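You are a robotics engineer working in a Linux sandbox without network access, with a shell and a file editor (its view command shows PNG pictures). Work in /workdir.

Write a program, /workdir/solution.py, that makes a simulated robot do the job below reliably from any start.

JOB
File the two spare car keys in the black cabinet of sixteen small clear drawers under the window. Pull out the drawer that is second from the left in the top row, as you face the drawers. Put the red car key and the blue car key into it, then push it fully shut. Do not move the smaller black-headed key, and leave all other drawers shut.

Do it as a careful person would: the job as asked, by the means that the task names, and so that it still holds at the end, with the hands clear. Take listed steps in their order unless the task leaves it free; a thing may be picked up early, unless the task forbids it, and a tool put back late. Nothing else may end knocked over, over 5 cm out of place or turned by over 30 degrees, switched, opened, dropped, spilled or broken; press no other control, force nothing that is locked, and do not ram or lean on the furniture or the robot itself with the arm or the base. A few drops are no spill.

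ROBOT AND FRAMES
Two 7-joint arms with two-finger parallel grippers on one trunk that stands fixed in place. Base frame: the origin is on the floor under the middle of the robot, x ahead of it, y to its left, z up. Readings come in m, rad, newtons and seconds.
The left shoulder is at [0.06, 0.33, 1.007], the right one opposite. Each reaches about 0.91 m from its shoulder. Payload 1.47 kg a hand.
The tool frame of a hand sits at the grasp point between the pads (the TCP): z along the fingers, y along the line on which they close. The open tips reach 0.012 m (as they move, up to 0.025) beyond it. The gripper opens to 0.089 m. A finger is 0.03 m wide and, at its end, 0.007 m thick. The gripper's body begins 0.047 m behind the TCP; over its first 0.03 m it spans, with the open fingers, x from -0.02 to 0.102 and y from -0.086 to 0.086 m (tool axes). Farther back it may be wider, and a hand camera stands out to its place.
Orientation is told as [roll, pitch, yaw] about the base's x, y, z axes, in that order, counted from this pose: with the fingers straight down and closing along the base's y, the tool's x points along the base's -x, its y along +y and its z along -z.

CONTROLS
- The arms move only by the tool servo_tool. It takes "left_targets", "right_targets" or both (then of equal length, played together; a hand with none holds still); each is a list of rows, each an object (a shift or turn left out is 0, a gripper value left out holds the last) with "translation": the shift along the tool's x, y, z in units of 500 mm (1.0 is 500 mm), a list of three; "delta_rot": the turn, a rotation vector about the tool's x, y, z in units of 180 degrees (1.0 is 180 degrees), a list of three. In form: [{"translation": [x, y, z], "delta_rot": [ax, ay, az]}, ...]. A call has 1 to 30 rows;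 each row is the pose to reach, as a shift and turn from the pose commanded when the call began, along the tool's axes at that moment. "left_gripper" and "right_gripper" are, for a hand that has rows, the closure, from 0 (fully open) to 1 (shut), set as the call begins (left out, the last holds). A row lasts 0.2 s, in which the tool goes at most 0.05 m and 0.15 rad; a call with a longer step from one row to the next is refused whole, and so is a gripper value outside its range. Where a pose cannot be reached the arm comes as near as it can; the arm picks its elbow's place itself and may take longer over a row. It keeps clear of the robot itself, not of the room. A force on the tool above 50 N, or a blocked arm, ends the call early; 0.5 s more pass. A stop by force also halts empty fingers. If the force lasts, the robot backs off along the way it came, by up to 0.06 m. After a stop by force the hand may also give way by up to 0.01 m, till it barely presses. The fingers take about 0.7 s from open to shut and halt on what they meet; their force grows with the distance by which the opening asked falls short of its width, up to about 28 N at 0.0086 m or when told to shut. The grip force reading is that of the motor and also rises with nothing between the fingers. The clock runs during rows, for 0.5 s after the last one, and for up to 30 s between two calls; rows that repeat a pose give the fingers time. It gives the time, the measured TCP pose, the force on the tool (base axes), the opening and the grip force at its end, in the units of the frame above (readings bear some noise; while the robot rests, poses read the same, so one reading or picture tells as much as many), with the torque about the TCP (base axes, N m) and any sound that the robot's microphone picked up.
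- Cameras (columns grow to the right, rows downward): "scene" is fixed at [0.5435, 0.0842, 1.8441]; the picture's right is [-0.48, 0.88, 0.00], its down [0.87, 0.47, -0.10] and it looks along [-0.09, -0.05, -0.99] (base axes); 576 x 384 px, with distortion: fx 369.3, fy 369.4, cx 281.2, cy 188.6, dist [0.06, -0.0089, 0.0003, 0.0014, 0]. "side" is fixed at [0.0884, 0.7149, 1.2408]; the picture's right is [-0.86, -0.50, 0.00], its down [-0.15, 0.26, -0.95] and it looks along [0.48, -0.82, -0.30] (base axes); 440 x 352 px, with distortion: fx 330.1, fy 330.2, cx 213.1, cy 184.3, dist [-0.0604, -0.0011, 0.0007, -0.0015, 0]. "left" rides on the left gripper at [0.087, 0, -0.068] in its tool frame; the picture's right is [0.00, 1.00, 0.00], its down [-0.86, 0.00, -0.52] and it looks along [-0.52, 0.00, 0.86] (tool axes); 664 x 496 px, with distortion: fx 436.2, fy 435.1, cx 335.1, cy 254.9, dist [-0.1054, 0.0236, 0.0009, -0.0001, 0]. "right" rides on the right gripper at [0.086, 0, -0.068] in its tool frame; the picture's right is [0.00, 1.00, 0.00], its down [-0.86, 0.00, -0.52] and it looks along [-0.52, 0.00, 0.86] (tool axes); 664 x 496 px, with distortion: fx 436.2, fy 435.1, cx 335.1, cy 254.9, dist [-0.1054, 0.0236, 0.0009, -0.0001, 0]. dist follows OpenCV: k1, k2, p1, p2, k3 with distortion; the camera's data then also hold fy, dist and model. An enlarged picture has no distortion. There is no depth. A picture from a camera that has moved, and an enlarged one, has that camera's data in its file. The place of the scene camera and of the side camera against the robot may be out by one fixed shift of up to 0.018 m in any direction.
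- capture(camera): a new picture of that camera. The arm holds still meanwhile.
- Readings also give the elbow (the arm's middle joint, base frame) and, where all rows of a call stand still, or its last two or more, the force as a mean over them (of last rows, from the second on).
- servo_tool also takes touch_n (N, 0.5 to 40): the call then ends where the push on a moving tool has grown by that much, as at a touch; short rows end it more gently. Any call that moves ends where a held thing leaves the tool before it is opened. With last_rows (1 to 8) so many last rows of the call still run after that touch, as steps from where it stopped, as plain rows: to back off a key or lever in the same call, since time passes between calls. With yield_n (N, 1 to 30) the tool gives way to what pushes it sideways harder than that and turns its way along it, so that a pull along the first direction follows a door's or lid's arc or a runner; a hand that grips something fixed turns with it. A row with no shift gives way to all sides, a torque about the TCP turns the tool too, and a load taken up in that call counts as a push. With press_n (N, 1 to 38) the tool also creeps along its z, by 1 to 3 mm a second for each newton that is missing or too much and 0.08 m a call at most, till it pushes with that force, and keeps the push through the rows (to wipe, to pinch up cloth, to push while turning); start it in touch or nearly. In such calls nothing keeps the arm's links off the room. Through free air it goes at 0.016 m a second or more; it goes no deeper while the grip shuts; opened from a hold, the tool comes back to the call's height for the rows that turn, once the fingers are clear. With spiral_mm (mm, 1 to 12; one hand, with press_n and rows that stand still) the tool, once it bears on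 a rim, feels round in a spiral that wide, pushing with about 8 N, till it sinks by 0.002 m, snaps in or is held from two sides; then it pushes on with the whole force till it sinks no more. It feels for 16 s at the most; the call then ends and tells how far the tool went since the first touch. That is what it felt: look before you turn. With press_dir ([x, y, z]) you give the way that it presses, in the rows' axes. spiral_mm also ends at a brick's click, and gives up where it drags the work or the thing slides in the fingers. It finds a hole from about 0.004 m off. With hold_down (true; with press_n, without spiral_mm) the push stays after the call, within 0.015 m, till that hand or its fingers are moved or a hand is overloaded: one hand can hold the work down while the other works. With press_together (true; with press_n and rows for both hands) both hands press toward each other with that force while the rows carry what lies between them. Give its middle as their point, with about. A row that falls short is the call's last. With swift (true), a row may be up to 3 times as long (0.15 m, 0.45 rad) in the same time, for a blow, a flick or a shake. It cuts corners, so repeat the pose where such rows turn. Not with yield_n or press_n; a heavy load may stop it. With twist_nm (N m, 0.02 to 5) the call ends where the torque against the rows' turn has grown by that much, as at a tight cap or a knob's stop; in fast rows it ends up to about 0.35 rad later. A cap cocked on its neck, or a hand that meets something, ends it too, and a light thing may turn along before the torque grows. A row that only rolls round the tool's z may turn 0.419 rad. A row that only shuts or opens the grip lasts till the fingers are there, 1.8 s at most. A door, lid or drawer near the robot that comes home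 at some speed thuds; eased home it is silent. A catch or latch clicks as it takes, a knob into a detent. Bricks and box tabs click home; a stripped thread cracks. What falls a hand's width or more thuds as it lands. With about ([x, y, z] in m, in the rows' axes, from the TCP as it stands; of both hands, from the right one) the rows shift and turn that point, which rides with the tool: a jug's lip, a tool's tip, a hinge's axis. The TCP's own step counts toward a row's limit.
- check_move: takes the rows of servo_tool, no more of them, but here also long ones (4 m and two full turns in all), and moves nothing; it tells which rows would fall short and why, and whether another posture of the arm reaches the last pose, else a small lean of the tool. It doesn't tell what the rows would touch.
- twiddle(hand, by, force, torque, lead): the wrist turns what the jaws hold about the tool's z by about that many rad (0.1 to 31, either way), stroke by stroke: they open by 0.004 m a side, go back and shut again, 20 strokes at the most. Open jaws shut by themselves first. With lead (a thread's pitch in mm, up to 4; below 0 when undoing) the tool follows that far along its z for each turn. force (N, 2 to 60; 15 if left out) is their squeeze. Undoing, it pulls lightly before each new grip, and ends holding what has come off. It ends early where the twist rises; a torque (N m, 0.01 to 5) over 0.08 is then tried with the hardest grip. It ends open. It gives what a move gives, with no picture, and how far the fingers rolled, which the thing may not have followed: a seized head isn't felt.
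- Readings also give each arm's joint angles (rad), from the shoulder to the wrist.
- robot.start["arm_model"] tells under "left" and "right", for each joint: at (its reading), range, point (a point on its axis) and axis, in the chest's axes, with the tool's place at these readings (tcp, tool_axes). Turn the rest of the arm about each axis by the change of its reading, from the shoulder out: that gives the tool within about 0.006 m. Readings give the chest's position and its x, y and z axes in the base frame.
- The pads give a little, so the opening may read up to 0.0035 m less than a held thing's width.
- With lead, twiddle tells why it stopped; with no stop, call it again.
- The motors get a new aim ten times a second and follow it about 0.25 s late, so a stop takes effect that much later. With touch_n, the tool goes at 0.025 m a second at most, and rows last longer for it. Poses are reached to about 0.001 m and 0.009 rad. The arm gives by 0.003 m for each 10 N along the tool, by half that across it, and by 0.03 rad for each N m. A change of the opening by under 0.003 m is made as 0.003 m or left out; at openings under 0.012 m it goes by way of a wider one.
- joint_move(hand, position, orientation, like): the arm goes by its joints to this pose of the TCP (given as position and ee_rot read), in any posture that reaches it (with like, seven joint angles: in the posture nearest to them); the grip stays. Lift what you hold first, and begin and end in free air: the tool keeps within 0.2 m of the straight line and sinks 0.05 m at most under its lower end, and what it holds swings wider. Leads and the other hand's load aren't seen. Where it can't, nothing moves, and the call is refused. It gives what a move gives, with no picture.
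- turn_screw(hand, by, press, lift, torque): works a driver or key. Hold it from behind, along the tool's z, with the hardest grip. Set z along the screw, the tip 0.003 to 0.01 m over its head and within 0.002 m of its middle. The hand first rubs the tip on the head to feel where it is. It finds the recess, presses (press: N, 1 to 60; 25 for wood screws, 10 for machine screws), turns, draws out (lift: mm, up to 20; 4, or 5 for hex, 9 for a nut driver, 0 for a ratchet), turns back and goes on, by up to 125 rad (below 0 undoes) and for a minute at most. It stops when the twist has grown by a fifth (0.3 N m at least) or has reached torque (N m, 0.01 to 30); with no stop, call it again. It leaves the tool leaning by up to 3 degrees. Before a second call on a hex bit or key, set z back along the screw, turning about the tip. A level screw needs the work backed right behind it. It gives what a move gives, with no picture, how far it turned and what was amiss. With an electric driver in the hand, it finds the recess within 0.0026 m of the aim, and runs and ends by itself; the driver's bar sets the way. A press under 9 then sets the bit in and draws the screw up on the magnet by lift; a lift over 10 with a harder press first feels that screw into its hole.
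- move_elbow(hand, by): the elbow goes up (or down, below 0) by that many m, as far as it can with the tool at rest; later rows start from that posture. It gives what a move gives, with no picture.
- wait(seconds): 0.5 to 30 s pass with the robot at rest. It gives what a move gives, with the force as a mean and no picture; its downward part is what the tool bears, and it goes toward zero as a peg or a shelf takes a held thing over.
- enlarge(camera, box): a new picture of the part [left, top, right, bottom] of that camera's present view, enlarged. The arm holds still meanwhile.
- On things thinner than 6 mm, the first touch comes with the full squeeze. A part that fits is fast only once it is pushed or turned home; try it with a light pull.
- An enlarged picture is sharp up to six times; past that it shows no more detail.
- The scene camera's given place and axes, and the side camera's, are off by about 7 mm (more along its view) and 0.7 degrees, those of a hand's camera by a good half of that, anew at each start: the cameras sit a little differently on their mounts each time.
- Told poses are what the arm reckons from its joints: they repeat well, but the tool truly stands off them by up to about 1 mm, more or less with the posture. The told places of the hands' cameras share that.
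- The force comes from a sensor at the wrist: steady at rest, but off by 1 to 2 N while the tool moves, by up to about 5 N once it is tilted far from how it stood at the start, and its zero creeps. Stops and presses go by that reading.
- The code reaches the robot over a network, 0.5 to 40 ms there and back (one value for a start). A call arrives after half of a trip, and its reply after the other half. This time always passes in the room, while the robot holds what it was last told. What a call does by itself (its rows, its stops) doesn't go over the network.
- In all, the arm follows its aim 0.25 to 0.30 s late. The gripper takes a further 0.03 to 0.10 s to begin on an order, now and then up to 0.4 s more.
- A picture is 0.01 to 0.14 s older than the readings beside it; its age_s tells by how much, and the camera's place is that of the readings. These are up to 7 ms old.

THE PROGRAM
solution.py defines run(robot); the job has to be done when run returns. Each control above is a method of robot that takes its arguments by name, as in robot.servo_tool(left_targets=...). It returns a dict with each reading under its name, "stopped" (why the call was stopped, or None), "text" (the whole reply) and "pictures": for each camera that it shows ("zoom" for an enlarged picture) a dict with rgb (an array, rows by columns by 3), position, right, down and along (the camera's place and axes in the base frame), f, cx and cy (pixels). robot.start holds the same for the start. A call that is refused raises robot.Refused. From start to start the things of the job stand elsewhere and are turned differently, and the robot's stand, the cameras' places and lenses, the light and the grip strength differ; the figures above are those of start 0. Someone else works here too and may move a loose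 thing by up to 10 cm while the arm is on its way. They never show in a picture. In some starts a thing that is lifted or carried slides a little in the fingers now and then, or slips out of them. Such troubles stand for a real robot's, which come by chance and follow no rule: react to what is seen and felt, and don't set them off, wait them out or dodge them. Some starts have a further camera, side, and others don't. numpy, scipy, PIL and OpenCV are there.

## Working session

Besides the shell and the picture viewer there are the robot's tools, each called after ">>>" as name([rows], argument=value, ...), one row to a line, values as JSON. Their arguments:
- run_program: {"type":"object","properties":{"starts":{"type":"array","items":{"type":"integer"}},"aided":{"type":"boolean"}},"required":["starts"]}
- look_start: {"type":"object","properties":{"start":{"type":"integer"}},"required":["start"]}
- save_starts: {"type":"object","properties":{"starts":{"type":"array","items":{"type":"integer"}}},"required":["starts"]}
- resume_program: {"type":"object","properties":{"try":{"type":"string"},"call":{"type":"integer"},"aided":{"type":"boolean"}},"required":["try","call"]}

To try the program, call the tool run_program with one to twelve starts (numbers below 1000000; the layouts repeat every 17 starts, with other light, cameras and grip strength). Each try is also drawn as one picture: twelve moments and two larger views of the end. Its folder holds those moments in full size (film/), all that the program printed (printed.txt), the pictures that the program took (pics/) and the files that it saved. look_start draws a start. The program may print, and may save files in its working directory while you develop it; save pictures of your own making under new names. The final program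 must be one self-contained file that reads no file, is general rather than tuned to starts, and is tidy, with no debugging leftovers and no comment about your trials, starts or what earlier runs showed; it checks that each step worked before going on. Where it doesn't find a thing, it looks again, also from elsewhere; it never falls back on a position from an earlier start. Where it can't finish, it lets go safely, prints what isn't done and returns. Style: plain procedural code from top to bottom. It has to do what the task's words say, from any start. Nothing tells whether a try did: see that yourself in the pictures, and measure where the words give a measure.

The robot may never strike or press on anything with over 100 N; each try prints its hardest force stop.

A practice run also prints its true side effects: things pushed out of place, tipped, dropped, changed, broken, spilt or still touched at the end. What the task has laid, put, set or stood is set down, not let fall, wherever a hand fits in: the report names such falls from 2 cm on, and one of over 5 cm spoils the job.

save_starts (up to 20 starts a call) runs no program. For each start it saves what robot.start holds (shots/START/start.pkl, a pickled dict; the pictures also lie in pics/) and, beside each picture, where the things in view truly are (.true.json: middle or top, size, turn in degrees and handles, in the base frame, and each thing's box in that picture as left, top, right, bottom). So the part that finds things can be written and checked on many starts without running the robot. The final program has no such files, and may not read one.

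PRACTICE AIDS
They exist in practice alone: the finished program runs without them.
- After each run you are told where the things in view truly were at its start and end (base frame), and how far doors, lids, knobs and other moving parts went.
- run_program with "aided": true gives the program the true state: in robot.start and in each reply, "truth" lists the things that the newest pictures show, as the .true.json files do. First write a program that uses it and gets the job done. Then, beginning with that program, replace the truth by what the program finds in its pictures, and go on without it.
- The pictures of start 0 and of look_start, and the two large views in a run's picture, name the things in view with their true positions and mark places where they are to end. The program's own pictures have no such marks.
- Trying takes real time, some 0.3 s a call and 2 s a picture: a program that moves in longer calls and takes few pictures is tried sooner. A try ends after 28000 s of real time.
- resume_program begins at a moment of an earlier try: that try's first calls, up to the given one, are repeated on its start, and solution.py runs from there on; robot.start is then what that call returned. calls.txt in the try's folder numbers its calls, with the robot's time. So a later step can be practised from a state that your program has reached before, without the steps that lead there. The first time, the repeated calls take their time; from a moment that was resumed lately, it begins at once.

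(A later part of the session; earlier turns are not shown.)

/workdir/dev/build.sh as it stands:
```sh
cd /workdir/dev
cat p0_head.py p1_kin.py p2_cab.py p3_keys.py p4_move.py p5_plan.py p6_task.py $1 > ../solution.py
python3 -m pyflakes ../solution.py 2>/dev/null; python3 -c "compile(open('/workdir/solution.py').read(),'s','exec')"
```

```bash
cd /workdir/dev; cat p6_task.py p9_debug.py p9_force.py; cat summ.py
```

```text
# ---------------------------------------------------------------- the drawer

def tab_pose(x, opening):
    """Fingers on both sides of the tab, their leading corner at this depth."""
    corner = np.array([x, state["drawer_y"], TAB_Z + 0.001])
    return pose_by_corner(corner, attitude(0, max(42, state["filing_tilt"])), opening, 1)


def corner_depth(hand):
    place, axes = tool_pose(hand)
    return (place + axes @ [FINGER_HALF, 0.0, tip_reach(TAB_OPENING)])[0]


def face_drawer(hand):
    """Brings the parted fingers to just before the drawer's front."""
    x = -state["pulled"]
    if not reach(hand, raised(tab_pose(x - 0.075, TAB_OPENING), 0.03)):
        raise Trouble("the drawer's tab cannot be reached")
    set_opening(hand, TAB_OPENING)
    glide(hand, [tab_pose(x - 0.035, TAB_OPENING)], settle=1)
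    return glide(hand, [tab_pose(x - 0.008, TAB_OPENING)], step=0.005, touch_n=5) is None


def leave_drawer(hand):
    shift(hand, [-0.04, 0.0, 0.003], step=0.02)
    shift(hand, [-0.035, 0.0, 0.03])


def push_home(hand):
    """Eases the drawer in until it stands fast; gives the depth of the fingertips on its front."""
    if corner_depth(hand) < -0.014:
        glide(hand, [tab_pose(-0.012, TAB_OPENING)], step=0.005, touch_n=12)
    glide(hand, [tab_pose(0.012, TAB_OPENING)], step=0.0015, touch_n=7)
    command("wait", seconds=0.5)
    return corner_depth(hand)


def open_drawer():
    hand = state["filer"]
    for _ in range(3):
        face_drawer(hand)
        front = push_home(hand)
        state.update(pulled=0.0, open=False)
        if abs(front) < 0.008:
            state.setdefault("front", front)
            glide(hand, [tab_pose(front - 0.002, TAB_WIDTH)], step=0.002)
            aimed = tool_pose(hand)[0]
            set_opening(hand, 0.0)
            if abs(opening_of(hand) - TAB_WIDTH) < 0.008:
                shift(hand, (tool_pose(hand)[0] - aimed) * [0, 1, 0])
                pull_out(hand)
            set_opening(hand, TAB_OPENING)
        leave_drawer(hand)
        if state["pulled"] > TRAVEL - 0.012:
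            state["ready"] = True
            return
    raise Trouble("the drawer did not come out")


def pull_out(hand):
    start = tool_pose(hand)[0]
    state["open"] = True
    if not shift(hand, [-(TRAVEL - 0.01), 0.0, 0.0], step=0.01, yield_n=4):
        shift(hand, [-0.015, 0.0, 0.0], step=0.0015, touch_n=4)
    end = tool_pose(hand)[0]
    if abs(opening_of(hand) - TAB_WIDTH) < 0.008:
        state.update(pulled=min(start[0] - end[0], TRAVEL), drawer_y=end[1])
    else:
        state["pulled"] = TRAVEL - 0.02


def shut_drawer():
    hand = state["filer"]
    for _ in range(3):
        face_drawer(hand)
        gap = state["front"] - push_home(hand)
        state.update(pulled=max(gap, 0.0), open=gap > 0.0015, ready=False, unreached=[])
        leave_drawer(hand)
        if not state["open"]:
            return
    raise Trouble("the drawer stays %.0f mm open" % (1000 * state["pulled"]))


# ---------------------------------------------------------------- the keys

def holding(hand):
    return 0.008 < opening_of(hand) < 0.055 and state["reading"][hand + "_finger_force"] > 5


def hover_over(plan, colour):
    """Goes above the key and looks again; gives the key if it still lies as the plan has it."""
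    hand, planned = plan["hand"], state["keys"][colour]
    if not reach(hand, hovering(plan["pose"]), plan["posture"]):
        state["unreached"].append((hand, hovering(plan["pose"])[0]))
        return None
    set_opening(hand, FULL_OPENING)
    del state["keys"][colour]
    if colour not in note_keys(look(hand)):
        return None
    key = state["keys"][colour]
    moved, turned = np.linalg.norm(key["centre"] - planned["centre"]), abs(wrapped(key["yaw"] - planned["yaw"]))
    return key if moved < 0.0045 and turned < 6 else None


def pick(grasp, colour):
    """Checks the key from close by, then takes and lifts it; gives the grasp as made, or None."""
    hand, key = grasp["hand"], hover_over(grasp, colour)
    if key is None:
        return None
    made = dict(grasp, **make_grasp(key, *grasp["recipe"]))
    if neighbour_gap(made, colour) < 0.0005:
        return None
    del state["keys"][colour]
    set_opening(hand, made["opening"])
    stopped = glide(hand, [raised(made["pose"], 0.02)], step=0.02, settle=1)
    if stopped or glide(hand, [made["pose"]], step=0.003, touch_n=4):
        shift(hand, 0.002 * UP)
    if (tool_pose(hand)[0] - made["pose"][0])[2] < 0.005:
        set_opening(hand, 0.0)
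        if abs(opening_of(hand) - made["width"]) < 0.005:
            glide(hand, lift_path(made), step=0.012)
            if holding(hand):
                return made
        set_opening(hand, made["opening"])
    glide(hand, [raised(tool_pose(hand), 0.01), hovering(made["pose"])], step=0.02)
    return None


def let_go(hand, spare):
    """Opens a little and draws the fingers straight back."""
    set_opening(hand, opening_of(hand) + spare)
    place, axes = tool_pose(hand)
    glide(hand, [(place - 0.03 * axes[:, 2], axes), (place - 0.085 * axes[:, 2] + 0.015 * UP, axes)], step=0.015)


def lay_on_table(grasp, target):
    """Sets the held key down by touch at the target's place and yaw, and lets it go."""
    hand = grasp["hand"]
    pose = set_down_pose(grasp["in_hand"], target)
    glide(hand, [raised(pose, 0.05)], step=0.025, settle=1)
    if holding(hand):
        if not glide(hand, [raised(pose, 0.008)], step=0.005, touch_n=3):
            glide(hand, [raised(pose, -0.003)], step=0.0015, touch_n=3)
        let_go(hand, 0.02)


def move_key(grasp, colour):
    """Lays the key on the free spot that the grasp was planned for."""
    grasp = pick(grasp, colour)
    if grasp is None:
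        return
    hand = grasp["hand"]
    glide(hand, move_path(tool_pose(hand), set_down_pose(grasp["in_hand"], grasp["target"]))[1:2], step=0.025)
    if holding(hand):
        lay_on_table(grasp, grasp["target"])
    set_opening(hand, FULL_OPENING)
    note_keys(look(hand))


def drag_key(plan, colour):
    hand, pose = plan["hand"], plan["pose"]
    if hover_over(plan, colour) is None:
        return
    del state["keys"][colour]
    set_opening(hand, 0.0)
    glide(hand, [raised(pose, 0.015)], step=0.02, settle=1)
    if glide(hand, [raised(pose, -0.004)], step=0.002, touch_n=3):
        shift(hand, plan["offset"], step=0.005, press_n=4, press_dir=(-pose[1].T @ UP).tolist())
    glide(hand, [raised(tool_pose(hand), 0.012), hovering(tool_pose(hand))], step=0.02)


def is_in_drawer(colour):
    """Looks into the open drawer for the key; one seen through its clear floor shows too small."""
    hand = state["filer"]
    for target, dip in (((-0.05, DRAWER_Y, FLOOR_Z), 80), ((-0.06, DRAWER_Y, FLOOR_Z), 66)):
        if not reach(hand, viewpoint(target, 0, dip, 0.26)):
            continue
        set_opening(hand, FULL_OPENING)
        view = look(hand)
        for slopes, _ in outlines(view, colour, view["hidden"]):
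            rim = np.array([ground_point(view, slope, FLOOR_Z + 0.012)[:2] for slope in slopes], np.float32)
            (x, y), size, _ = cv2.minAreaRect(rim)
            note("drawer", colour, x, y, size)
            if -state["pulled"] < x < 0.03 and abs(y - state["drawer_y"]) < DRAWER_INSIDE / 2 and max(size) > 0.03:
                return True
    return False


def sits_as_taken(grasp, colour):
    hand = grasp["hand"]
    view = camera_of(take_picture(hand), state["mounts"][hand], *read_pose(state["reading"], hand))
    note("seat", seat_error(view, colour, grasp["in_hand"]))
    return seat_error(view, colour, grasp["in_hand"]) < 0.007


def lower_into_drawer(grasp):
    """Lowers the key until it bears on something, lets go if that is low in the drawer, and comes back up."""
    hand, over = grasp["hand"], over_drawer(grasp)
    entered, near, floor = lowering_path(grasp, at_back=not state["filed"])
    if glide(hand, [entered, near], step=0.005, touch_n=3):
        shift(hand, 0.004 * np.sign(over[0] - tool_pose(hand)[0]) * [1, 0, 1])
    above = tool_pose(hand)
    if holding(hand):
        touched = shift(hand, (floor[0][2] - 0.008 - above[0][2]) * UP, step=0.002, touch_n=3)
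        height = tool_pose(hand)[0][2] - floor[0][2]
        note("lowered", (tool_pose(hand)[0] - floor[0]) * 1000)
        if touched and height < 0.034:
            if height < 0.007:
                shift(hand, 0.002 * UP)
            set_opening(hand, opening_of(hand) + 0.009)
        else:
            state["ready"] = False
    glide(hand, [above, raised(entered, max(0.0, above[0][2] - entered[0][2])), over], step=0.008)


def put_in_drawer(grasp, colour):
    """Carries the held key into the drawer; if it has slid or does not go in, back to the table."""
    hand = grasp["hand"]
    _, low, high, over = carry_path(grasp, grasp["spot"])
    glide(hand, [low, high], step=0.035)
    if holding(hand) and sits_as_taken(grasp, colour):
        glide(hand, [over], step=0.03, settle=1)
        if holding(hand):
            lower_into_drawer(grasp)
    if holding(hand):
        glide(hand, [high, low], step=0.03)
    if holding(hand):
        lay_on_table(grasp, {"centre": np.append(grasp["spot"], HEAD[2] / 2), "yaw": -grasp["recipe"][0]})


def make_room(colour):
    """Brings the key, or else the car key next to it, to a better place; tells whether a way was found."""
    centre = state["keys"][colour]["centre"]
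    near = [name for name, key in state["keys"].items() if name != colour and np.linalg.norm(key["centre"] - centre) < 0.1]
    for planner, mover in [(plan_move, move_key)] + [(plan_drag, drag_key)] * (not state["open"]):
        for name in [colour] + near:
            plan = planner(state["keys"][name], name)
            if plan:
                mover(plan, name)
                return True
    return False


def make_fileable(colour):
    """Finds the key and, if it lies awkwardly, lays it on a free spot; gives the grasp for filing it."""
    for _ in range(12):
        if colour in state["keys"] or seek(colour):
            grasp = plan_filing(state["keys"][colour], colour)
            if grasp:
                return grasp
            if make_room(colour):
                continue
        if not state["open"]:
            break
        shut_drawer()
    raise Trouble("the %s key %s" % (colour, "cannot be taken" if colour in state["keys"] else "was not found"))


def file_key(colour):
    for _ in range(16):
        grasp = make_fileable(colour)
        if not state["ready"]:
            open_drawer()
        grasp = pick(grasp, colour)
        if grasp:
            put_in_drawer(grasp, colour)
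            if is_in_drawer(colour):
                state["filed"].append(colour)
                return
    raise Trouble("the %s key could not be put into the drawer" % colour)


def attempt(step, *arguments):
    """Runs a step and tells whether it worked; if not, says why and sets down what is held."""
    try:
        step(*arguments)
        return True
    except (Trouble, ValueError, state["robot"].Refused) as trouble:
        print("Not done:", trouble)
    for hand in filter(holding, HANDS):
        shift(hand, -tool_pose(hand)[0][2] * UP, step=0.005, touch_n=3)
        let_go(hand, 0.01)
    return False


def prepare():
    locate_cabinet()
    choose_filer()


def run(robot):
    state.clear()
    state.update(robot=robot, reading=robot.start, arms=robot.start["arm_model"], parked=dict.fromkeys(HANDS, False),
                 chest=np.array(robot.start["chest position"], float), origin=np.array([2.0, 0.0, TABLE_HEIGHT]),
                 axes=np.eye(3), keys={}, small=None, filed=[], open=False, pulled=0.0, ready=False,
                 drawer_y=DRAWER_Y, unreached=[])
    if attempt(prepare):
        for colour in [colour for colour in COLOURS if attempt(make_fileable, colour)]:
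            attempt(file_key, colour)
        if state["open"]:
            attempt(shut_drawer)
    for hand in HANDS:
        attempt(park, hand)
    print("In the drawer: %s. The drawer is %s." % (" and ".join(state["filed"]) or "no key", "open" if state["open"] else "shut"))


import pickle as _pickle, traceback as _tb, time as _time
np.set_printoptions(precision=3, suppress=True, linewidth=250)
_log = open("log.txt", "w")
_depth = [0]
def note(*a):
    print("  " * _depth[0], *a, file=_log, flush=True)
def _short(v):
        return {k: _short(x) for k, x in v.items() if k in ("recipe", "hand", "target", "centre", "yaw", "spot", "misfit", "ends")}
    if isinstance(v, float): return round(float(v), 4)
    if isinstance(v, list): return [_short(x) for x in v]
    return v
def _wrap(name, quiet=False):
    f = globals()[name]
    def g(*a, **k):
        if not quiet: note(">", name, *[x for x in a if isinstance(x, str)])
        _depth[0] += 1
        try: r = f(*a, **k)
        finally: _depth[0] -= 1
        note("<", name, *[x for x in a if isinstance(x, str)], _short(r))
        return r
    globals()[name] = g
for _n in ("locate_cabinet", "open_drawer", "shut_drawer", "pick", "move_key", "drag_key", "put_in_drawer", "is_in_drawer", "seek", "make_fileable"):
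    _wrap(_n)
for _n in ("push_home", "find_car_key", "find_small_key", "plan_move"):
    _wrap(_n, True)
_calls = [0]
_command = command
def command(name, **k):
    r = _command(name, **k); _calls[0] += 1
    hand = k.get("hand") or ("left" if "left_targets" in k else "right" if "right_targets" in k else None)
    if hand:
        d = state["reading"]
        note(_calls[0], name[:5], hand[0], "t", d["t"], tool_pose(hand)[0] * 1000 // 0.1 / 10, "F", d[hand + "_ft_force"], "w", d[hand + "_grip_width"], d[hand + "_finger_force"],
             {a: b for a, b in k.items() if a in ("touch_n", "yield_n")} or "", r or "", d.get("sound", ""), *[l for l in d["text"].split("\n") if ": " not in l])
    return r
_shots = []
_take = take_picture
def take_picture(hand):
    p = _take(hand); _calls[0] += 1
    _shots.append(dict(hand=hand, pic={k: v for k, v in p.items() if k != "rgb"}, call=_calls[0], pose=read_pose(state["reading"], hand), opening=opening_of(hand)))
    note("picture", len(_shots) - 1)
    return p
_run = run
def run(robot):
    try:
        _run(robot)
    except Exception:
        note(_tb.format_exc()); print(_tb.format_exc()[-600:])
    note("origin", state["origin"], np.degrees(np.arctan2(state["axes"][1, 0], state["axes"][0, 0])), state.get("filer"), state.get("filing_tilt"), state.get("front"), state.get("drawer_y"))
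    _pickle.dump(dict(shots=_shots, state={k: v for k, v in state.items() if k not in ("robot", "reading")}), open("shots.pkl", "wb"))


_pm, _pf, _pd, _sat = plan_move, plan_filing, plan_drag, sits_as_taken
_forced = {"drag": 0, "seat": 0}
def plan_move(key, colour):
    return None if _forced["drag"] and colour == "red" else _pm(key, colour)
def plan_filing(key, colour):
    return None if _forced["drag"] and colour == "red" else _pf(key, colour)
_dk = drag_key
def drag_key(plan, colour):
    _dk(plan, colour)
    if colour not in state["keys"]: _forced["drag"] = 0
def sits_as_taken(grasp, colour):
    r = _sat(grasp, colour)
    if _forced["seat"]:
        _forced["seat"] = 0
        return False
    return r
_lp = lowering_path
_bad = [1]
def lowering_path(grasp, at_back):
    p = _lp(grasp, at_back)
    if _bad[0] and not at_back:
        _bad[0] = 0
        return [(q[0] + [-0.045, 0, 0], q[1]) for q in p]
    return p
import sys,re,numpy as np
for r in sys.argv[1:]:
    ev=[]; fmax=(0,''); small=[]
    for l in open(r+'/log.txt'):
        t=l.strip()
        m=re.match(r'(\d+) (servo|joint) \w t .*? F (\[.*?\]) w (\S+) (\S+)(.*)',t)
        if m:
            f=np.linalg.norm(eval(m.group(3))); rest=m.group(6)
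            if f>fmax[0]: fmax=(f,m.group(1))
            if 'left the tool' in rest: ev.append('SLIP@'+m.group(1))
            elif 'stopped' in rest and 'as much as' not in rest: ev.append('STOP@%s:%s'%(m.group(1),rest[:90]))
            rest=re.sub(r"\{.*?\}|stopped in.*measured one",'',rest).strip()
            if rest and 'stopped' not in rest: ev.append('['+rest[:60]+']')
        elif t.startswith('> seek'): ev.append('seek')
        elif t.startswith('> move_key'): ev.append('move')
        elif t.startswith('> open_drawer'): ev.append('open')
        elif t.startswith('> shut_drawer'): ev.append('shut')
        elif t.startswith('> drag'): ev.append('DRAG')
        elif t.startswith('< pick'):
            m=re.search(r"recipe': \((\d+), (\d+), (\S+), (\S+)\)",t); ev.append(t.split()[2][0].upper()+('(%s,%s%s%s)'%(m.group(1),m.group(2),'^' if m.group(3)!='0.0025' else '','n' if m.group(4)!='0.024' else '') if m else '-miss'))
        elif t.startswith('seat'): ev.append('s%.0f'%(1000*float(t.split()[1])))
        elif t.startswith('lowered'): ev.append('h%.0f'%float(t.strip(']').split()[-1]))
        elif t.startswith('< is_in') and 'False' in t: ev.append('notin')
        elif t.startswith('< push_home'): ev.append('p%.1f'%(1000*float(t.split()[-1])))
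        elif t.startswith('< find_small_key {'): small.append([float(x) for x in re.findall(r'-?\d+\.\d*',t)[:4]])
        elif 'Traceback' in t: ev.append('CRASH')
    s=np.array(small); sp=('%.0fmm/%.0f'%(1000*np.ptp(s[:,:2],axis=0).max(),np.ptp(s[:,3])) if len(s) else 'NONE')
    print(r.split('/')[-1],' '.join(ev),'| F%.1f@%s'%fmax,'small',sp)
```

```bash
cd /workdir/dev; sh build.sh p9_debug.py; tail -5 ../solution.py
```

```text
        _run(robot)
    except Exception:
        note(_tb.format_exc()); print(_tb.format_exc()[-600:])
    note("origin", state["origin"], np.degrees(np.arctan2(state["axes"][1, 0], state["axes"][0, 0])), state.get("filer"), state.get("filing_tilt"), state.get("front"), state.get("drawer_y"))
    _pickle.dump(dict(shots=_shots, state={k: v for k, v in state.items() if k not in ("robot", "reading")}), open("shots.pkl", "wb"))
```

>>> run_program(starts=[102,103,104,105,106,107,108,109,110,111,112,113])

```text
start 102: the program ran to its end; ended at 159 s after 95 calls; force stops 0; side effects: none; picture: runs/011_start102/film.png
truly, at the start (base frame, m): top second sundries cabinet drawer middle [0.81, 0.059, 0.958], slid to 0.0 (shut 0.0, open 0.125); car key middle [0.362, 0.118, 0.716], turned -60.0 degrees; top second sundries cabinet drawer inside top [0.811, 0.059, 0.941], turned -90.0 degrees; car key middle [0.504, -0.016, 0.716], turned -151.0 degrees
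truly, at the end (base frame, m): top second sundries cabinet drawer middle [0.81, 0.059, 0.958], slid to 0.0 (shut 0.0, open 0.125); car key middle [0.832, 0.058, 0.947], turned -1.0 degrees; car key middle [0.788, 0.059, 0.96], turned 180.0 degrees
truly, parts that move: top second sundries cabinet drawer slides from 0 (shut) to 125 (open) mm: 0 at the start, 0 to 124.8 on the way, 0 at the end; top third sundries cabinet drawer slides from 0 (shut) to 125 (open) mm: 0 at the start, 0 to 0 on the way, 0 at the end; top right sundries cabinet drawer slides from 0 (shut) to 125 (open) mm: 0 at the start, 0 to 0 on the way, 0 at the end; second third sundries cabinet drawer slides from 0 (shut) to 125 (open) mm: 0 at the start, 0 to 0 on the way, 0 at the end; second right sundries cabinet drawer slides from 0 (shut) to 125 (open) mm: 0 at the start, 0 to 0 on the way, 0 at the end; second second sundries cabinet drawer slides from 0 (shut) to 125 (open) mm: 0 at the start, 0 to 0 on the way, 0 at the end; third third sundries cabinet drawer slides from 0 (shut) to 125 (open) mm: 0 at the start, 0 to 0 on the way, 0 at the end; third right sundries cabinet drawer slides from 0 (shut) to 125 (open) mm: 0 at the start, 0 to 0 on the way, 0 at the end
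In the drawer: red and blue. The drawer is shut.

start 103: the program ran to its end; ended at 232 s after 151 calls; force stops 0; side effects: none; picture: runs/011_start103/film.png
truly, at the start (base frame, m): top second sundries cabinet drawer middle [0.86, 0.109, 0.958], slid to 0.0 (shut 0.0, open 0.125); car key middle [0.561, 0.063, 0.716], turned -33.0 degrees; top second sundries cabinet drawer inside top [0.861, 0.109, 0.941], turned -90.0 degrees; car key middle [0.719, -0.007, 0.716], turned 108.0 degrees
truly, at the end (base frame, m): top second sundries cabinet drawer middle [0.86, 0.109, 0.958], slid to -0.0 (shut 0.0, open 0.125); car key middle [0.882, 0.11, 0.947], turned -1.0 degrees; car key middle [0.839, 0.107, 0.96], turned -180.0 degrees
truly, parts that move: top second sundries cabinet drawer slides from 0 (shut) to 125 (open) mm: 0 at the start, 0 to 124.8 on the way, -0 at the end; top right sundries cabinet drawer slides from 0 (shut) to 125 (open) mm: 0 at the start, 0 to 0 on the way, 0 at the end; top third sundries cabinet drawer slides from 0 (shut) to 125 (open) mm: 0 at the start, 0 to 0 on the way, 0 at the end; second right sundries cabinet drawer slides from 0 (shut) to 125 (open) mm: 0 at the start, 0 to 0 on the way, 0 at the end; second third sundries cabinet drawer slides from 0 (shut) to 125 (open) mm: 0 at the start, 0 to 0 on the way, 0 at the end; second second sundries cabinet drawer slides from 0 (shut) to 125 (open) mm: 0 at the start, 0 to 0 on the way, 0 at the end; third right sundries cabinet drawer slides from 0 (shut) to 125 (open) mm: 0 at the start, 0 to 0 on the way, 0 at the end; third third sundries cabinet drawer slides from 0 (shut) to 125 (open) mm: 0 at the start, 0 to 0 on the way, 0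 at the end
In the drawer: red and blue. The drawer is shut.

start 104: the program ran to its end; ended at 229 s after 151 calls; force stops 0; side effects: none; picture: runs/011_start104/film.png
truly, at the start (base frame, m): top second sundries cabinet drawer middle [0.86, 0.009, 0.958], slid to 0.0 (shut 0.0, open 0.125); car key middle [0.727, -0.143, 0.716], turned -9.0 degrees; top second sundries cabinet drawer inside top [0.861, 0.009, 0.941], turned -90.0 degrees; car key middle [0.511, -0.196, 0.716], turned -46.0 degrees
truly, at the end (base frame, m): top second sundries cabinet drawer middle [0.86, 0.009, 0.958], slid to -0.0 (shut 0.0, open 0.125); car key middle [0.887, 0.008, 0.947], turned 1.0 degrees; car key middle [0.844, 0.008, 0.959], turned 1.0 degrees
truly, parts that move: top second sundries cabinet drawer slides from 0 (shut) to 125 (open) mm: 0 at the start, 0 to 124.8 on the way, -0 at the end; top right sundries cabinet drawer slides from 0 (shut) to 125 (open) mm: 0 at the start, 0 to 0 on the way, 0 at the end; top third sundries cabinet drawer slides from 0 (shut) to 125 (open) mm: 0 at the start, 0 to 0 on the way, 0 at the end; second right sundries cabinet drawer slides from 0 (shut) to 125 (open) mm: 0 at the start, 0 to 0 on the way, 0 at the end; second third sundries cabinet drawer slides from 0 (shut) to 125 (open) mm: 0 at the start, 0 to 0 on the way, 0 at the end; second second sundries cabinet drawer slides from 0 (shut) to 125 (open) mm: 0 at the start, 0 to 0 on the way, 0 at the end; third right sundries cabinet drawer slides from 0 (shut) to 125 (open) mm: 0 at the start, 0 to 0 on the way, 0 at the end; third third sundries cabinet drawer slides from 0 (shut) to 125 (open) mm: 0 at the start, 0 to 0 on the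 way, 0 at the end
In the drawer: red and blue. The drawer is shut.

start 105: the program ran to its end; ended at 256 s after 169 calls; force stops 0; side effects: none; picture: runs/011_start105/film.png
truly, at the start (base frame, m): top second sundries cabinet drawer middle [0.86, 0.059, 0.958], slid to 0.0 (shut 0.0, open 0.125); car key middle [0.634, 0.121, 0.716], turned 114.0 degrees; top second sundries cabinet drawer inside top [0.861, 0.059, 0.941], turned -90.0 degrees; car key middle [0.62, -0.208, 0.716], turned 8.0 degrees
truly, at the end (base frame, m): top second sundries cabinet drawer middle [0.86, 0.059, 0.958], slid to -0.0 (shut 0.0, open 0.125); car key middle [0.871, 0.059, 0.948], turned -179.0 degrees; car key middle [0.853, 0.059, 0.953], turned 0.0 degrees
truly, parts that move: top second sundries cabinet drawer slides from 0 (shut) to 125 (open) mm: 0 at the start, 0 to 124.8 on the way, -0 at the end; top third sundries cabinet drawer slides from 0 (shut) to 125 (open) mm: 0 at the start, 0 to 0 on the way, 0 at the end; top right sundries cabinet drawer slides from 0 (shut) to 125 (open) mm: 0 at the start, 0 to 0 on the way, 0 at the end; second third sundries cabinet drawer slides from 0 (shut) to 125 (open) mm: 0 at the start, 0 to 0 on the way, 0 at the end; second right sundries cabinet drawer slides from 0 (shut) to 125 (open) mm: 0 at the start, 0 to 0 on the way, 0 at the end; second second sundries cabinet drawer slides from 0 (shut) to 125 (open) mm: 0 at the start, 0 to 0 on the way, 0 at the end; third third sundries cabinet drawer slides from 0 (shut) to 125 (open) mm: 0 at the start, 0 to 0 on the way, 0 at the end; third right sundries cabinet drawer slides from 0 (shut) to 125 (open) mm: 0 at the start, 0 to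 0 on the way, 0 at the end
In the drawer: red and blue. The drawer is shut.

start 106: the program ran to its end; ended at 157 s after 94 calls; force stops 0; side effects: none; picture: runs/011_start106/film.png
truly, at the start (base frame, m): top second sundries cabinet drawer middle [0.86, 0.109, 0.958], slid to 0.0 (shut 0.0, open 0.125); car key middle [0.561, -0.022, 0.716], turned -67.0 degrees; top second sundries cabinet drawer inside top [0.861, 0.109, 0.941], turned -90.0 degrees; car key middle [0.543, 0.085, 0.716], turned -174.0 degrees
truly, at the end (base frame, m): top second sundries cabinet drawer middle [0.86, 0.109, 0.958], slid to -0.0 (shut 0.0, open 0.125); car key middle [0.882, 0.109, 0.947], turned -1.0 degrees; car key middle [0.839, 0.108, 0.96], turned 180.0 degrees
truly, parts that move: top second sundries cabinet drawer slides from 0 (shut) to 125 (open) mm: 0 at the start, 0 to 124.8 on the way, -0 at the end; top third sundries cabinet drawer slides from 0 (shut) to 125 (open) mm: 0 at the start, 0 to 0 on the way, 0 at the end; top right sundries cabinet drawer slides from 0 (shut) to 125 (open) mm: 0 at the start, 0 to 0 on the way, 0 at the end; second third sundries cabinet drawer slides from 0 (shut) to 125 (open) mm: 0 at the start, 0 to 0 on the way, 0 at the end; second right sundries cabinet drawer slides from 0 (shut) to 125 (open) mm: 0 at the start, 0 to 0 on the way, 0 at the end; second second sundries cabinet drawer slides from 0 (shut) to 125 (open) mm: 0 at the start, 0 to 0 on the way, 0 at the end; third third sundries cabinet drawer slides from 0 (shut) to 125 (open) mm: 0 at the start, 0 to 0 on the way, 0 at the end; third right sundries cabinet drawer slides from 0 (shut) to 125 (open) mm: 0 at the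 start, 0 to 0 on the way, 0 at the end
In the drawer: red and blue. The drawer is shut.

start 107: the program ran to its end; ended at 198 s after 132 calls; force stops 0; side effects: none; picture: runs/011_start107/film.png
truly, at the start (base frame, m): top second sundries cabinet drawer middle [0.76, -0.041, 0.958], slid to 0.0 (shut 0.0, open 0.125); car key middle [0.539, 0.083, 0.716], turned -146.0 degrees; top second sundries cabinet drawer inside top [0.761, -0.041, 0.941], turned -90.0 degrees; car key middle [0.528, -0.155, 0.716], turned 5.0 degrees
truly, at the end (base frame, m): top second sundries cabinet drawer middle [0.76, -0.041, 0.958], slid to -0.0 (shut 0.0, open 0.125); car key middle [0.769, -0.04, 0.948], turned -180.0 degrees; top second sundries cabinet drawer inside top [0.762, -0.041, 0.941], turned -90.0 degrees; car key middle [0.736, -0.041, 0.952], turned 0.0 degrees
truly, parts that move: top second sundries cabinet drawer slides from 0 (shut) to 125 (open) mm: 0 at the start, 0 to 124.8 on the way, -0 at the end; top right sundries cabinet drawer slides from 0 (shut) to 125 (open) mm: 0 at the start, 0 to 0 on the way, 0 at the end; top third sundries cabinet drawer slides from 0 (shut) to 125 (open) mm: 0 at the start, 0 to 0 on the way, 0 at the end; second right sundries cabinet drawer slides from 0 (shut) to 125 (open) mm: 0 at the start, 0 to 0 on the way, 0 at the end; second third sundries cabinet drawer slides from 0 (shut) to 125 (open) mm: 0 at the start, 0 to 0 on the way, 0 at the end; second second sundries cabinet drawer slides from 0 (shut) to 125 (open) mm: 0 at the start, 0 to 0 on the way, 0 at the end; third right sundries cabinet drawer slides from 0 (shut) to 125 (open) mm: 0 at the start, 0 to 0 on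 the way, 0 at the end; third third sundries cabinet drawer slides from 0 (shut) to 125 (open) mm: 0 at the start, 0 to 0 on the way, 0 at the end
In the drawer: red and blue. The drawer is shut.

start 108: the program ran to its end; ended at 233 s after 149 calls; force stops 0; side effects: none; picture: runs/011_start108/film.png
truly, at the start (base frame, m): top second sundries cabinet drawer middle [0.76, 0.059, 0.958], slid to 0.0 (shut 0.0, open 0.125); car key middle [0.589, 0.011, 0.716], turned -83.0 degrees; top second sundries cabinet drawer inside top [0.761, 0.059, 0.941], turned -90.0 degrees; car key middle [0.512, -0.152, 0.716], turned 121.0 degrees
truly, at the end (base frame, m): top second sundries cabinet drawer middle [0.76, 0.059, 0.958], slid to -0.0 (shut 0.0, open 0.125); car key middle [0.781, 0.059, 0.947], turned 1.0 degrees; car key middle [0.737, 0.058, 0.96], turned -179.0 degrees
truly, parts that move: top second sundries cabinet drawer slides from 0 (shut) to 125 (open) mm: 0 at the start, 0 to 124.8 on the way, -0 at the end; top right sundries cabinet drawer slides from 0 (shut) to 125 (open) mm: 0 at the start, 0 to 0 on the way, 0 at the end; top third sundries cabinet drawer slides from 0 (shut) to 125 (open) mm: 0 at the start, 0 to 0 on the way, 0 at the end; second right sundries cabinet drawer slides from 0 (shut) to 125 (open) mm: 0 at the start, 0 to 0 on the way, 0 at the end; second third sundries cabinet drawer slides from 0 (shut) to 125 (open) mm: 0 at the start, 0 to 0 on the way, 0 at the end; second second sundries cabinet drawer slides from 0 (shut) to 125 (open) mm: 0 at the start, 0 to 0 on the way, 0 at the end; third right sundries cabinet drawer slides from 0 (shut) to 125 (open) mm: 0 at the start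, 0 to 0 on the way, 0 at the end; third third sundries cabinet drawer slides from 0 (shut) to 125 (open) mm: 0 at the start, 0 to 0 on the way, 0 at the end
In the drawer: red and blue. The drawer is shut.

start 109: the program ran to its end; ended at 221 s after 143 calls; force stops 0; side effects: none; picture: runs/011_start109/film.png
truly, at the start (base frame, m): top second sundries cabinet drawer middle [0.81, 0.059, 0.958], slid to 0.0 (shut 0.0, open 0.125); car key middle [0.659, 0.203, 0.716], turned -137.0 degrees; top second sundries cabinet drawer inside top [0.811, 0.059, 0.941], turned -90.0 degrees; car key middle [0.49, -0.115, 0.716], turned 139.0 degrees
truly, at the end (base frame, m): top second sundries cabinet drawer middle [0.81, 0.059, 0.958], slid to -0.0 (shut 0.0, open 0.125); car key middle [0.824, 0.059, 0.947], turned -180.0 degrees; car key middle [0.788, 0.058, 0.955], turned -180.0 degrees
truly, parts that move: top second sundries cabinet drawer slides from 0 (shut) to 125 (open) mm: 0 at the start, 0 to 124.8 on the way, -0 at the end; top third sundries cabinet drawer slides from 0 (shut) to 125 (open) mm: 0 at the start, 0 to 0 on the way, 0 at the end; top right sundries cabinet drawer slides from 0 (shut) to 125 (open) mm: 0 at the start, 0 to 0 on the way, 0 at the end; second third sundries cabinet drawer slides from 0 (shut) to 125 (open) mm: 0 at the start, 0 to 0 on the way, 0 at the end; second right sundries cabinet drawer slides from 0 (shut) to 125 (open) mm: 0 at the start, 0 to 0 on the way, 0 at the end; second second sundries cabinet drawer slides from 0 (shut) to 125 (open) mm: 0 at the start, 0 to 0 on the way, 0 at the end; third third sundries cabinet drawer slides from 0 (shut) to 125 (open) mm: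 0 at the start, 0 to 0 on the way, 0 at the end; third right sundries cabinet drawer slides from 0 (shut) to 125 (open) mm: 0 at the start, 0 to 0 on the way, 0 at the end
In the drawer: red and blue. The drawer is shut.

start 110: the program ran to its end; ended at 186 s after 109 calls; force stops 0; side effects: none; picture: runs/011_start110/film.png
truly, at the start (base frame, m): top second sundries cabinet drawer middle [0.86, 0.109, 0.958], slid to 0.0 (shut 0.0, open 0.125); car key middle [0.456, 0.265, 0.716], turned 95.0 degrees; top second sundries cabinet drawer inside top [0.861, 0.109, 0.941], turned -90.0 degrees; car key middle [0.681, -0.1, 0.716], turned 10.0 degrees
truly, at the end (base frame, m): top second sundries cabinet drawer middle [0.86, 0.109, 0.958], slid to -0.0 (shut 0.0, open 0.125); car key middle [0.868, 0.109, 0.948], turned -180.0 degrees; car key middle [0.854, 0.109, 0.954], turned 0.0 degrees
truly, parts that move: top second sundries cabinet drawer slides from 0 (shut) to 125 (open) mm: 0 at the start, 0 to 124.8 on the way, -0 at the end; top right sundries cabinet drawer slides from 0 (shut) to 125 (open) mm: 0 at the start, 0 to 0 on the way, 0 at the end; top third sundries cabinet drawer slides from 0 (shut) to 125 (open) mm: 0 at the start, 0 to 0 on the way, 0 at the end; second right sundries cabinet drawer slides from 0 (shut) to 125 (open) mm: 0 at the start, 0 to 0 on the way, 0 at the end; second third sundries cabinet drawer slides from 0 (shut) to 125 (open) mm: 0 at the start, 0 to 0 on the way, 0 at the end; second second sundries cabinet drawer slides from 0 (shut) to 125 (open) mm: 0 at the start, 0 to 0 on the way, 0 at the end; third right sundries cabinet drawer slides from 0 (shut) to 125 (open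) mm: 0 at the start, 0 to 0 on the way, 0 at the end; third third sundries cabinet drawer slides from 0 (shut) to 125 (open) mm: 0 at the start, 0 to 0 on the way, 0 at the end
In the drawer: red and blue. The drawer is shut.

start 111: the program ran to its end; ended at 159 s after 96 calls; force stops 0; side effects: none; picture: runs/011_start111/film.png
truly, at the start (base frame, m): top second sundries cabinet drawer middle [0.81, 0.009, 0.958], slid to 0.0 (shut 0.0, open 0.125); car key middle [0.582, 0.112, 0.716], turned -171.0 degrees; top second sundries cabinet drawer inside top [0.811, 0.009, 0.941], turned -90.0 degrees; car key middle [0.547, -0.101, 0.716], turned 172.0 degrees
truly, at the end (base frame, m): top second sundries cabinet drawer middle [0.81, 0.009, 0.958], slid to -0.0 (shut 0.0, open 0.125); car key middle [0.819, 0.009, 0.947], turned -180.0 degrees; car key middle [0.787, 0.009, 0.955], turned -180.0 degrees
truly, parts that move: top second sundries cabinet drawer slides from 0 (shut) to 125 (open) mm: 0 at the start, 0 to 124.8 on the way, -0 at the end; top right sundries cabinet drawer slides from 0 (shut) to 125 (open) mm: 0 at the start, 0 to 0 on the way, 0 at the end; top third sundries cabinet drawer slides from 0 (shut) to 125 (open) mm: 0 at the start, 0 to 0 on the way, 0 at the end; second right sundries cabinet drawer slides from 0 (shut) to 125 (open) mm: 0 at the start, 0 to 0 on the way, 0 at the end; second third sundries cabinet drawer slides from 0 (shut) to 125 (open) mm: 0 at the start, 0 to 0 on the way, 0 at the end; second second sundries cabinet drawer slides from 0 (shut) to 125 (open) mm: 0 at the start, 0 to 0 on the way, 0 at the end; third right sundries cabinet drawer slides from 0 (shut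) to 125 (open) mm: 0 at the start, 0 to 0 on the way, 0 at the end; third third sundries cabinet drawer slides from 0 (shut) to 125 (open) mm: 0 at the start, 0 to 0 on the way, 0 at the end
In the drawer: red and blue. The drawer is shut.

start 112: the program ran to its end; ended at 185 s after 114 calls; force stops 0; side effects: none; picture: runs/011_start112/film.png
truly, at the start (base frame, m): top second sundries cabinet drawer middle [0.86, 0.009, 0.958], slid to 0.0 (shut 0.0, open 0.125); car key middle [0.609, -0.088, 0.716], turned 54.0 degrees; top second sundries cabinet drawer inside top [0.861, 0.009, 0.941], turned -90.0 degrees; car key middle [0.727, -0.026, 0.716], turned -10.0 degrees
truly, at the end (base frame, m): top second sundries cabinet drawer middle [0.86, 0.009, 0.958], slid to -0.0 (shut 0.0, open 0.125); car key middle [0.882, 0.011, 0.947], turned -1.0 degrees; car key middle [0.861, 0.01, 0.96], turned 1.0 degrees
truly, parts that move: top second sundries cabinet drawer slides from 0 (shut) to 125 (open) mm: 0 at the start, 0 to 124.8 on the way, -0 at the end; top right sundries cabinet drawer slides from 0 (shut) to 125 (open) mm: 0 at the start, 0 to 0 on the way, 0 at the end; top third sundries cabinet drawer slides from 0 (shut) to 125 (open) mm: 0 at the start, 0 to 0 on the way, 0 at the end; second right sundries cabinet drawer slides from 0 (shut) to 125 (open) mm: 0 at the start, 0 to 0 on the way, 0 at the end; second third sundries cabinet drawer slides from 0 (shut) to 125 (open) mm: 0 at the start, 0 to 0 on the way, 0 at the end; second second sundries cabinet drawer slides from 0 (shut) to 125 (open) mm: 0 at the start, 0 to 0 on the way, 0 at the end; third right sundries cabinet drawer slides from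 0 (shut) to 125 (open) mm: 0 at the start, 0 to 0 on the way, 0 at the end; third third sundries cabinet drawer slides from 0 (shut) to 125 (open) mm: 0 at the start, 0 to 0 on the way, 0 at the end
In the drawer: red and blue. The drawer is shut.

start 113: the program ran to its end; ended at 158 s after 93 calls; force stops 0; side effects: none; picture: runs/011_start113/film.png
truly, at the start (base frame, m): top second sundries cabinet drawer middle [0.91, 0.059, 0.958], slid to 0.0 (shut 0.0, open 0.125); car key middle [0.478, 0.201, 0.716], turned 169.0 degrees; top second sundries cabinet drawer inside top [0.911, 0.059, 0.941], turned -90.0 degrees; car key middle [0.636, 0.014, 0.716], turned -165.0 degrees
truly, at the end (base frame, m): top second sundries cabinet drawer middle [0.91, 0.059, 0.958], slid to -0.0 (shut 0.0, open 0.125); car key middle [0.912, 0.06, 0.947], turned -180.0 degrees; car key middle [0.88, 0.06, 0.955], turned -180.0 degrees
truly, parts that move: top second sundries cabinet drawer slides from 0 (shut) to 125 (open) mm: 0 at the start, 0 to 124.8 on the way, -0 at the end; top right sundries cabinet drawer slides from 0 (shut) to 125 (open) mm: 0 at the start, 0 to 0 on the way, 0 at the end; top third sundries cabinet drawer slides from 0 (shut) to 125 (open) mm: 0 at the start, 0 to 0 on the way, 0 at the end; second right sundries cabinet drawer slides from 0 (shut) to 125 (open) mm: 0 at the start, 0 to 0 on the way, 0 at the end; second third sundries cabinet drawer slides from 0 (shut) to 125 (open) mm: 0 at the start, 0 to 0 on the way, 0 at the end; second second sundries cabinet drawer slides from 0 (shut) to 125 (open) mm: 0 at the start, 0 to 0 on the way, 0 at the end; third right sundries cabinet drawer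 slides from 0 (shut) to 125 (open) mm: 0 at the start, 0 to 0 on the way, 0 at the end; third third sundries cabinet drawer slides from 0 (shut) to 125 (open) mm: 0 at the start, 0 to 0 on the way, 0 at the end
In the drawer: red and blue. The drawer is shut.
```

```bash
cd /workdir; python3 dev/summ.py runs/011_*
```

```text
011_start102 seek open p-1.0 R(0,12) s0 h4 B(180,27) s0 h13 shut p-1.0 | F3.9@90 small 1mm/5
011_start103 seek move B(270,45) SLIP@35 move B(180,20n) SLIP@48 move B(180,20) open p-0.6 SLIP@91 R-miss seek R(0,16) s2 h5 B(180,16) s0 h14 shut p-0.9 | F3.3@5 small 4mm/5
011_start104 seek move R(0,38^) open p-1.9 R-miss seek R(0,26) s2 h9 B(0,26) s2 SLIP@107 notin seek B(0,26) s3 h14 shut p-2.1 | F3.8@88 small 1mm/0
011_start105 seek move SLIP@35 R-miss seek move R-miss seek open p-1.2 R(180,20) s0 h6 B(0,28) SLIP@103 notin seek B(0,20) SLIP@125 notin seek B(0,20) s0 h8 shut p-1.1 | F4.1@63 small 3mm/0
011_start106 seek open p-0.4 R(0,16) s1 h4 B(180,24) s2 h15 shut p-0.6 | F3.9@35 small 2mm/0
011_start107 seek open p-0.6 R(180,20) s2 h6 B-miss seek B(0,12) SLIP@88 notin seek B(0,12) s0 h8 shut p-0.5 | F3.3@57 small 1mm/10
011_start108 seek move R-miss seek move R(0,20) open p-1.0 R(0,12) s1 h2 B(180,12) SLIP@104 notin seek B(180,12) s3 h15 shut p-1.3 | F5.0@65 small 4mm/0
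011_start109 seek move R(180,38n) open p-1.5 R(180,12) s4 h6 B(180,12) s8 notin seek B(180,12) s4 h16 shut p-1.7 | F5.3@55 small 0mm/0
011_start110 seek open p-1.3 R-miss seek R(180,16) s1 h4 B(0,24) s1 h7 shut p-1.1 | F2.2@71 small 2mm/0
011_start111 seek open p-1.2 R(180,31) s2 h6 B(180,16) s1 h12 shut p-1.2 | F3.9@36 small 5mm/10
011_start112 seek move B(0,38) open p-2.5 R(0,26) s2 h7 B(0,26) s1 h13 shut p-2.2 | F3.5@53 small 1mm/0
011_start113 seek open p0.4 R(180,40) s1 h4 B(180,47) s2 h13 shut p0.5 | F2.8@56 small 1mm/0
```

View /workdir/runs/011_start105/film.png

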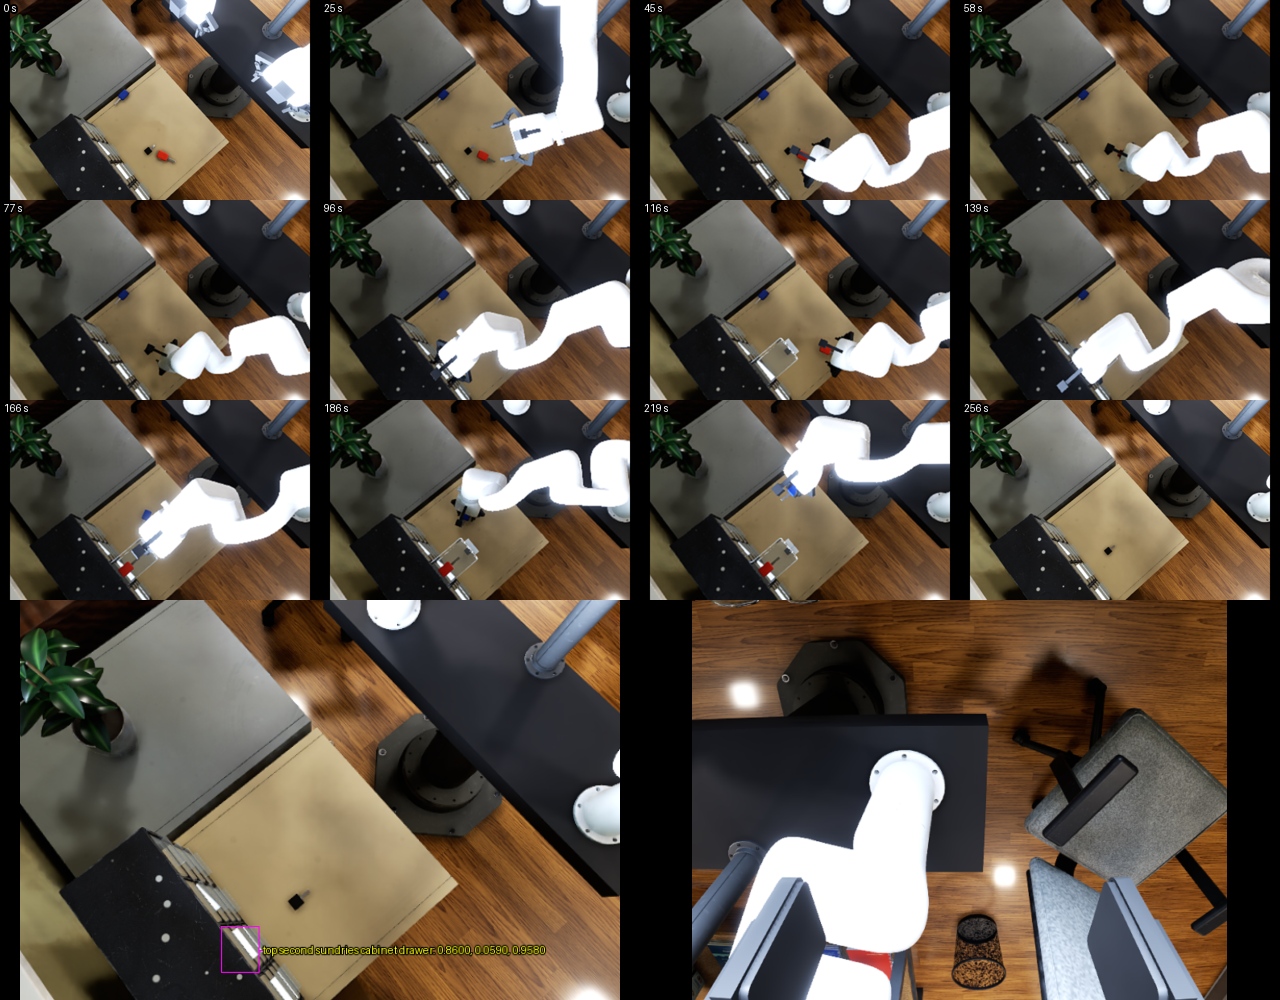

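```bash
cd /workdir; cat > dev/slips.py <<'EOF'
import sys,re
for r in sys.argv[1:]:
    L=[l.strip() for l in open(r+'/log.txt')]
    for i,l in enumerate(L):
        if 'left the tool' in l:
            m=re.match(r'(\d+) \w+ \w t (\S+) (\[.*?\])',l)
            # last grip
            j=i-1
            while j>0 and not re.search(r' w 0\.0[2-4]\d* (\d\d|[6-9])',L[j]): j-=1
            k=j
            while k>0 and (re.search(r' w 0\.0[2-4]\d* (\d\d|[6-9])',L[k]) or not re.match(r'\d+ ',L[k])): k-=1
            k+=1
            while not re.match(r'\d+ ',L[k]): k+=1
            g=re.match(r'(\d+) \w+ \w t (\S+) (\[.*?\])',L[k])
            col=None
            for q in L[:i][::-1]:
                if q.startswith('> pick'): col=q.split()[2]; break
            land=next((q for q in L[i:] if q.startswith('< find_car_key '+col+' {')),'')
            print(r[5:],col,'call',m.group(1),'dt %.1f'%(float(m.group(2))-float(g.group(2))),'at',m.group(3),'land',re.sub(r"'misfit.*",'',land[18:]))
EOF
python3 dev/slips.py runs/00[678]_* runs/011_*
```

```text
006_start6 blue call 92 dt 1.7 at [-174.5 -171.5   83.2] land e {'centre': array([-0.173, -0.167,  0.006]), 'yaw': 121.928, 
006_start6 blue call 108 dt 4.7 at [-262.   -34.8  134.6] land e {'centre': array([-0.262, -0.073,  0.006]), 'yaw': 145.5407, 
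007_start5 red call 50 dt 5.1 at [-170.7  178.7  346.2] land  {'centre': array([-0.173,  0.178,  0.006]), 'yaw': 177.0312, 
007_start5 red call 71 dt 1.9 at [-177.4  178.9   79.9] land  {'centre': array([-0.176,  0.179,  0.006]), 'yaw': 177.8267, 
007_start5 red call 87 dt 3.9 at [-170.   176.9  291.2] land  {'centre': array([-0.173,  0.197,  0.006]), 'yaw': 178.7988, 
008_start25 red call 49 dt 4.3 at [-283.8  -18.9   93. ] land  {'centre': array([-0.287,  0.03 ,  0.006]), 'yaw': 136.2498, 
008_start25 blue call 95 dt 3.9 at [-170.   -81.1  204.3] land e {'centre': array([-0.167, -0.08 ,  0.006]), 'yaw': 1.3907, 
008_start25 blue call 117 dt 1.6 at [-172.5  -80.    79.3] land e {'centre': array([-0.17 , -0.08 ,  0.006]), 'yaw': 0.2189, 
008_start25 blue call 136 dt 6.9 at [-121.8  -12.6  346.3] land 
008_start32 blue call 112 dt 6.6 at [-261.1  -20.   346.5] land e {'centre': array([-0.26 , -0.03 ,  0.006]), 'yaw': 175.9427, 
008_start35 blue call 95 dt 4.6 at [-260.1  119.3  239. ] land e {'centre': array([-0.277,  0.14 ,  0.006]), 'yaw': -149.9309, 
011_start103 blue call 35 dt 3.0 at [-149.9  -89.2   78.4] land e {'centre': array([-0.095, -0.084,  0.006]), 'yaw': 119.4801, 
011_start103 blue call 48 dt 2.6 at [-159.6  -84.1   81.3] land e {'centre': array([-0.116, -0.078,  0.006]), 'yaw': 111.0355, 
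011_start103 red call 91 dt 1.4 at [-244.8   13.    71.3] land  {'centre': array([-0.244,  0.012,  0.006]), 'yaw': -38.1193, 
011_start104 blue call 107 dt 7.5 at [-198.6  -36.2  347.9] land e {'centre': array([-0.225, -0.049,  0.006]), 'yaw': 5.0455, 
011_start105 red call 35 dt 2.0 at [-150.2   96.2   81.1] land  {'centre': array([-0.151,  0.094,  0.006]), 'yaw': 114.7759, 
011_start105 blue call 103 dt 4.7 at [-209.  -120.4  346.8] land e {'centre': array([-0.204, -0.082,  0.006]), 'yaw': 26.4566, 
011_start105 blue call 125 dt 4.2 at [-259.1  -81.8  248.4] land e {'centre': array([-0.263, -0.085,  0.006]), 'yaw': 10.4167, 
011_start107 blue call 88 dt 5.1 at [-170.   -81.6  346.5] land e {'centre': array([-0.154, -0.082,  0.006]), 'yaw': 0.5858, 
011_start108 blue call 104 dt 3.2 at [-219.   -56.8   89.7] land e {'centre': array([-0.191, -0.114,  0.006]), 'yaw': 144.565, 
```

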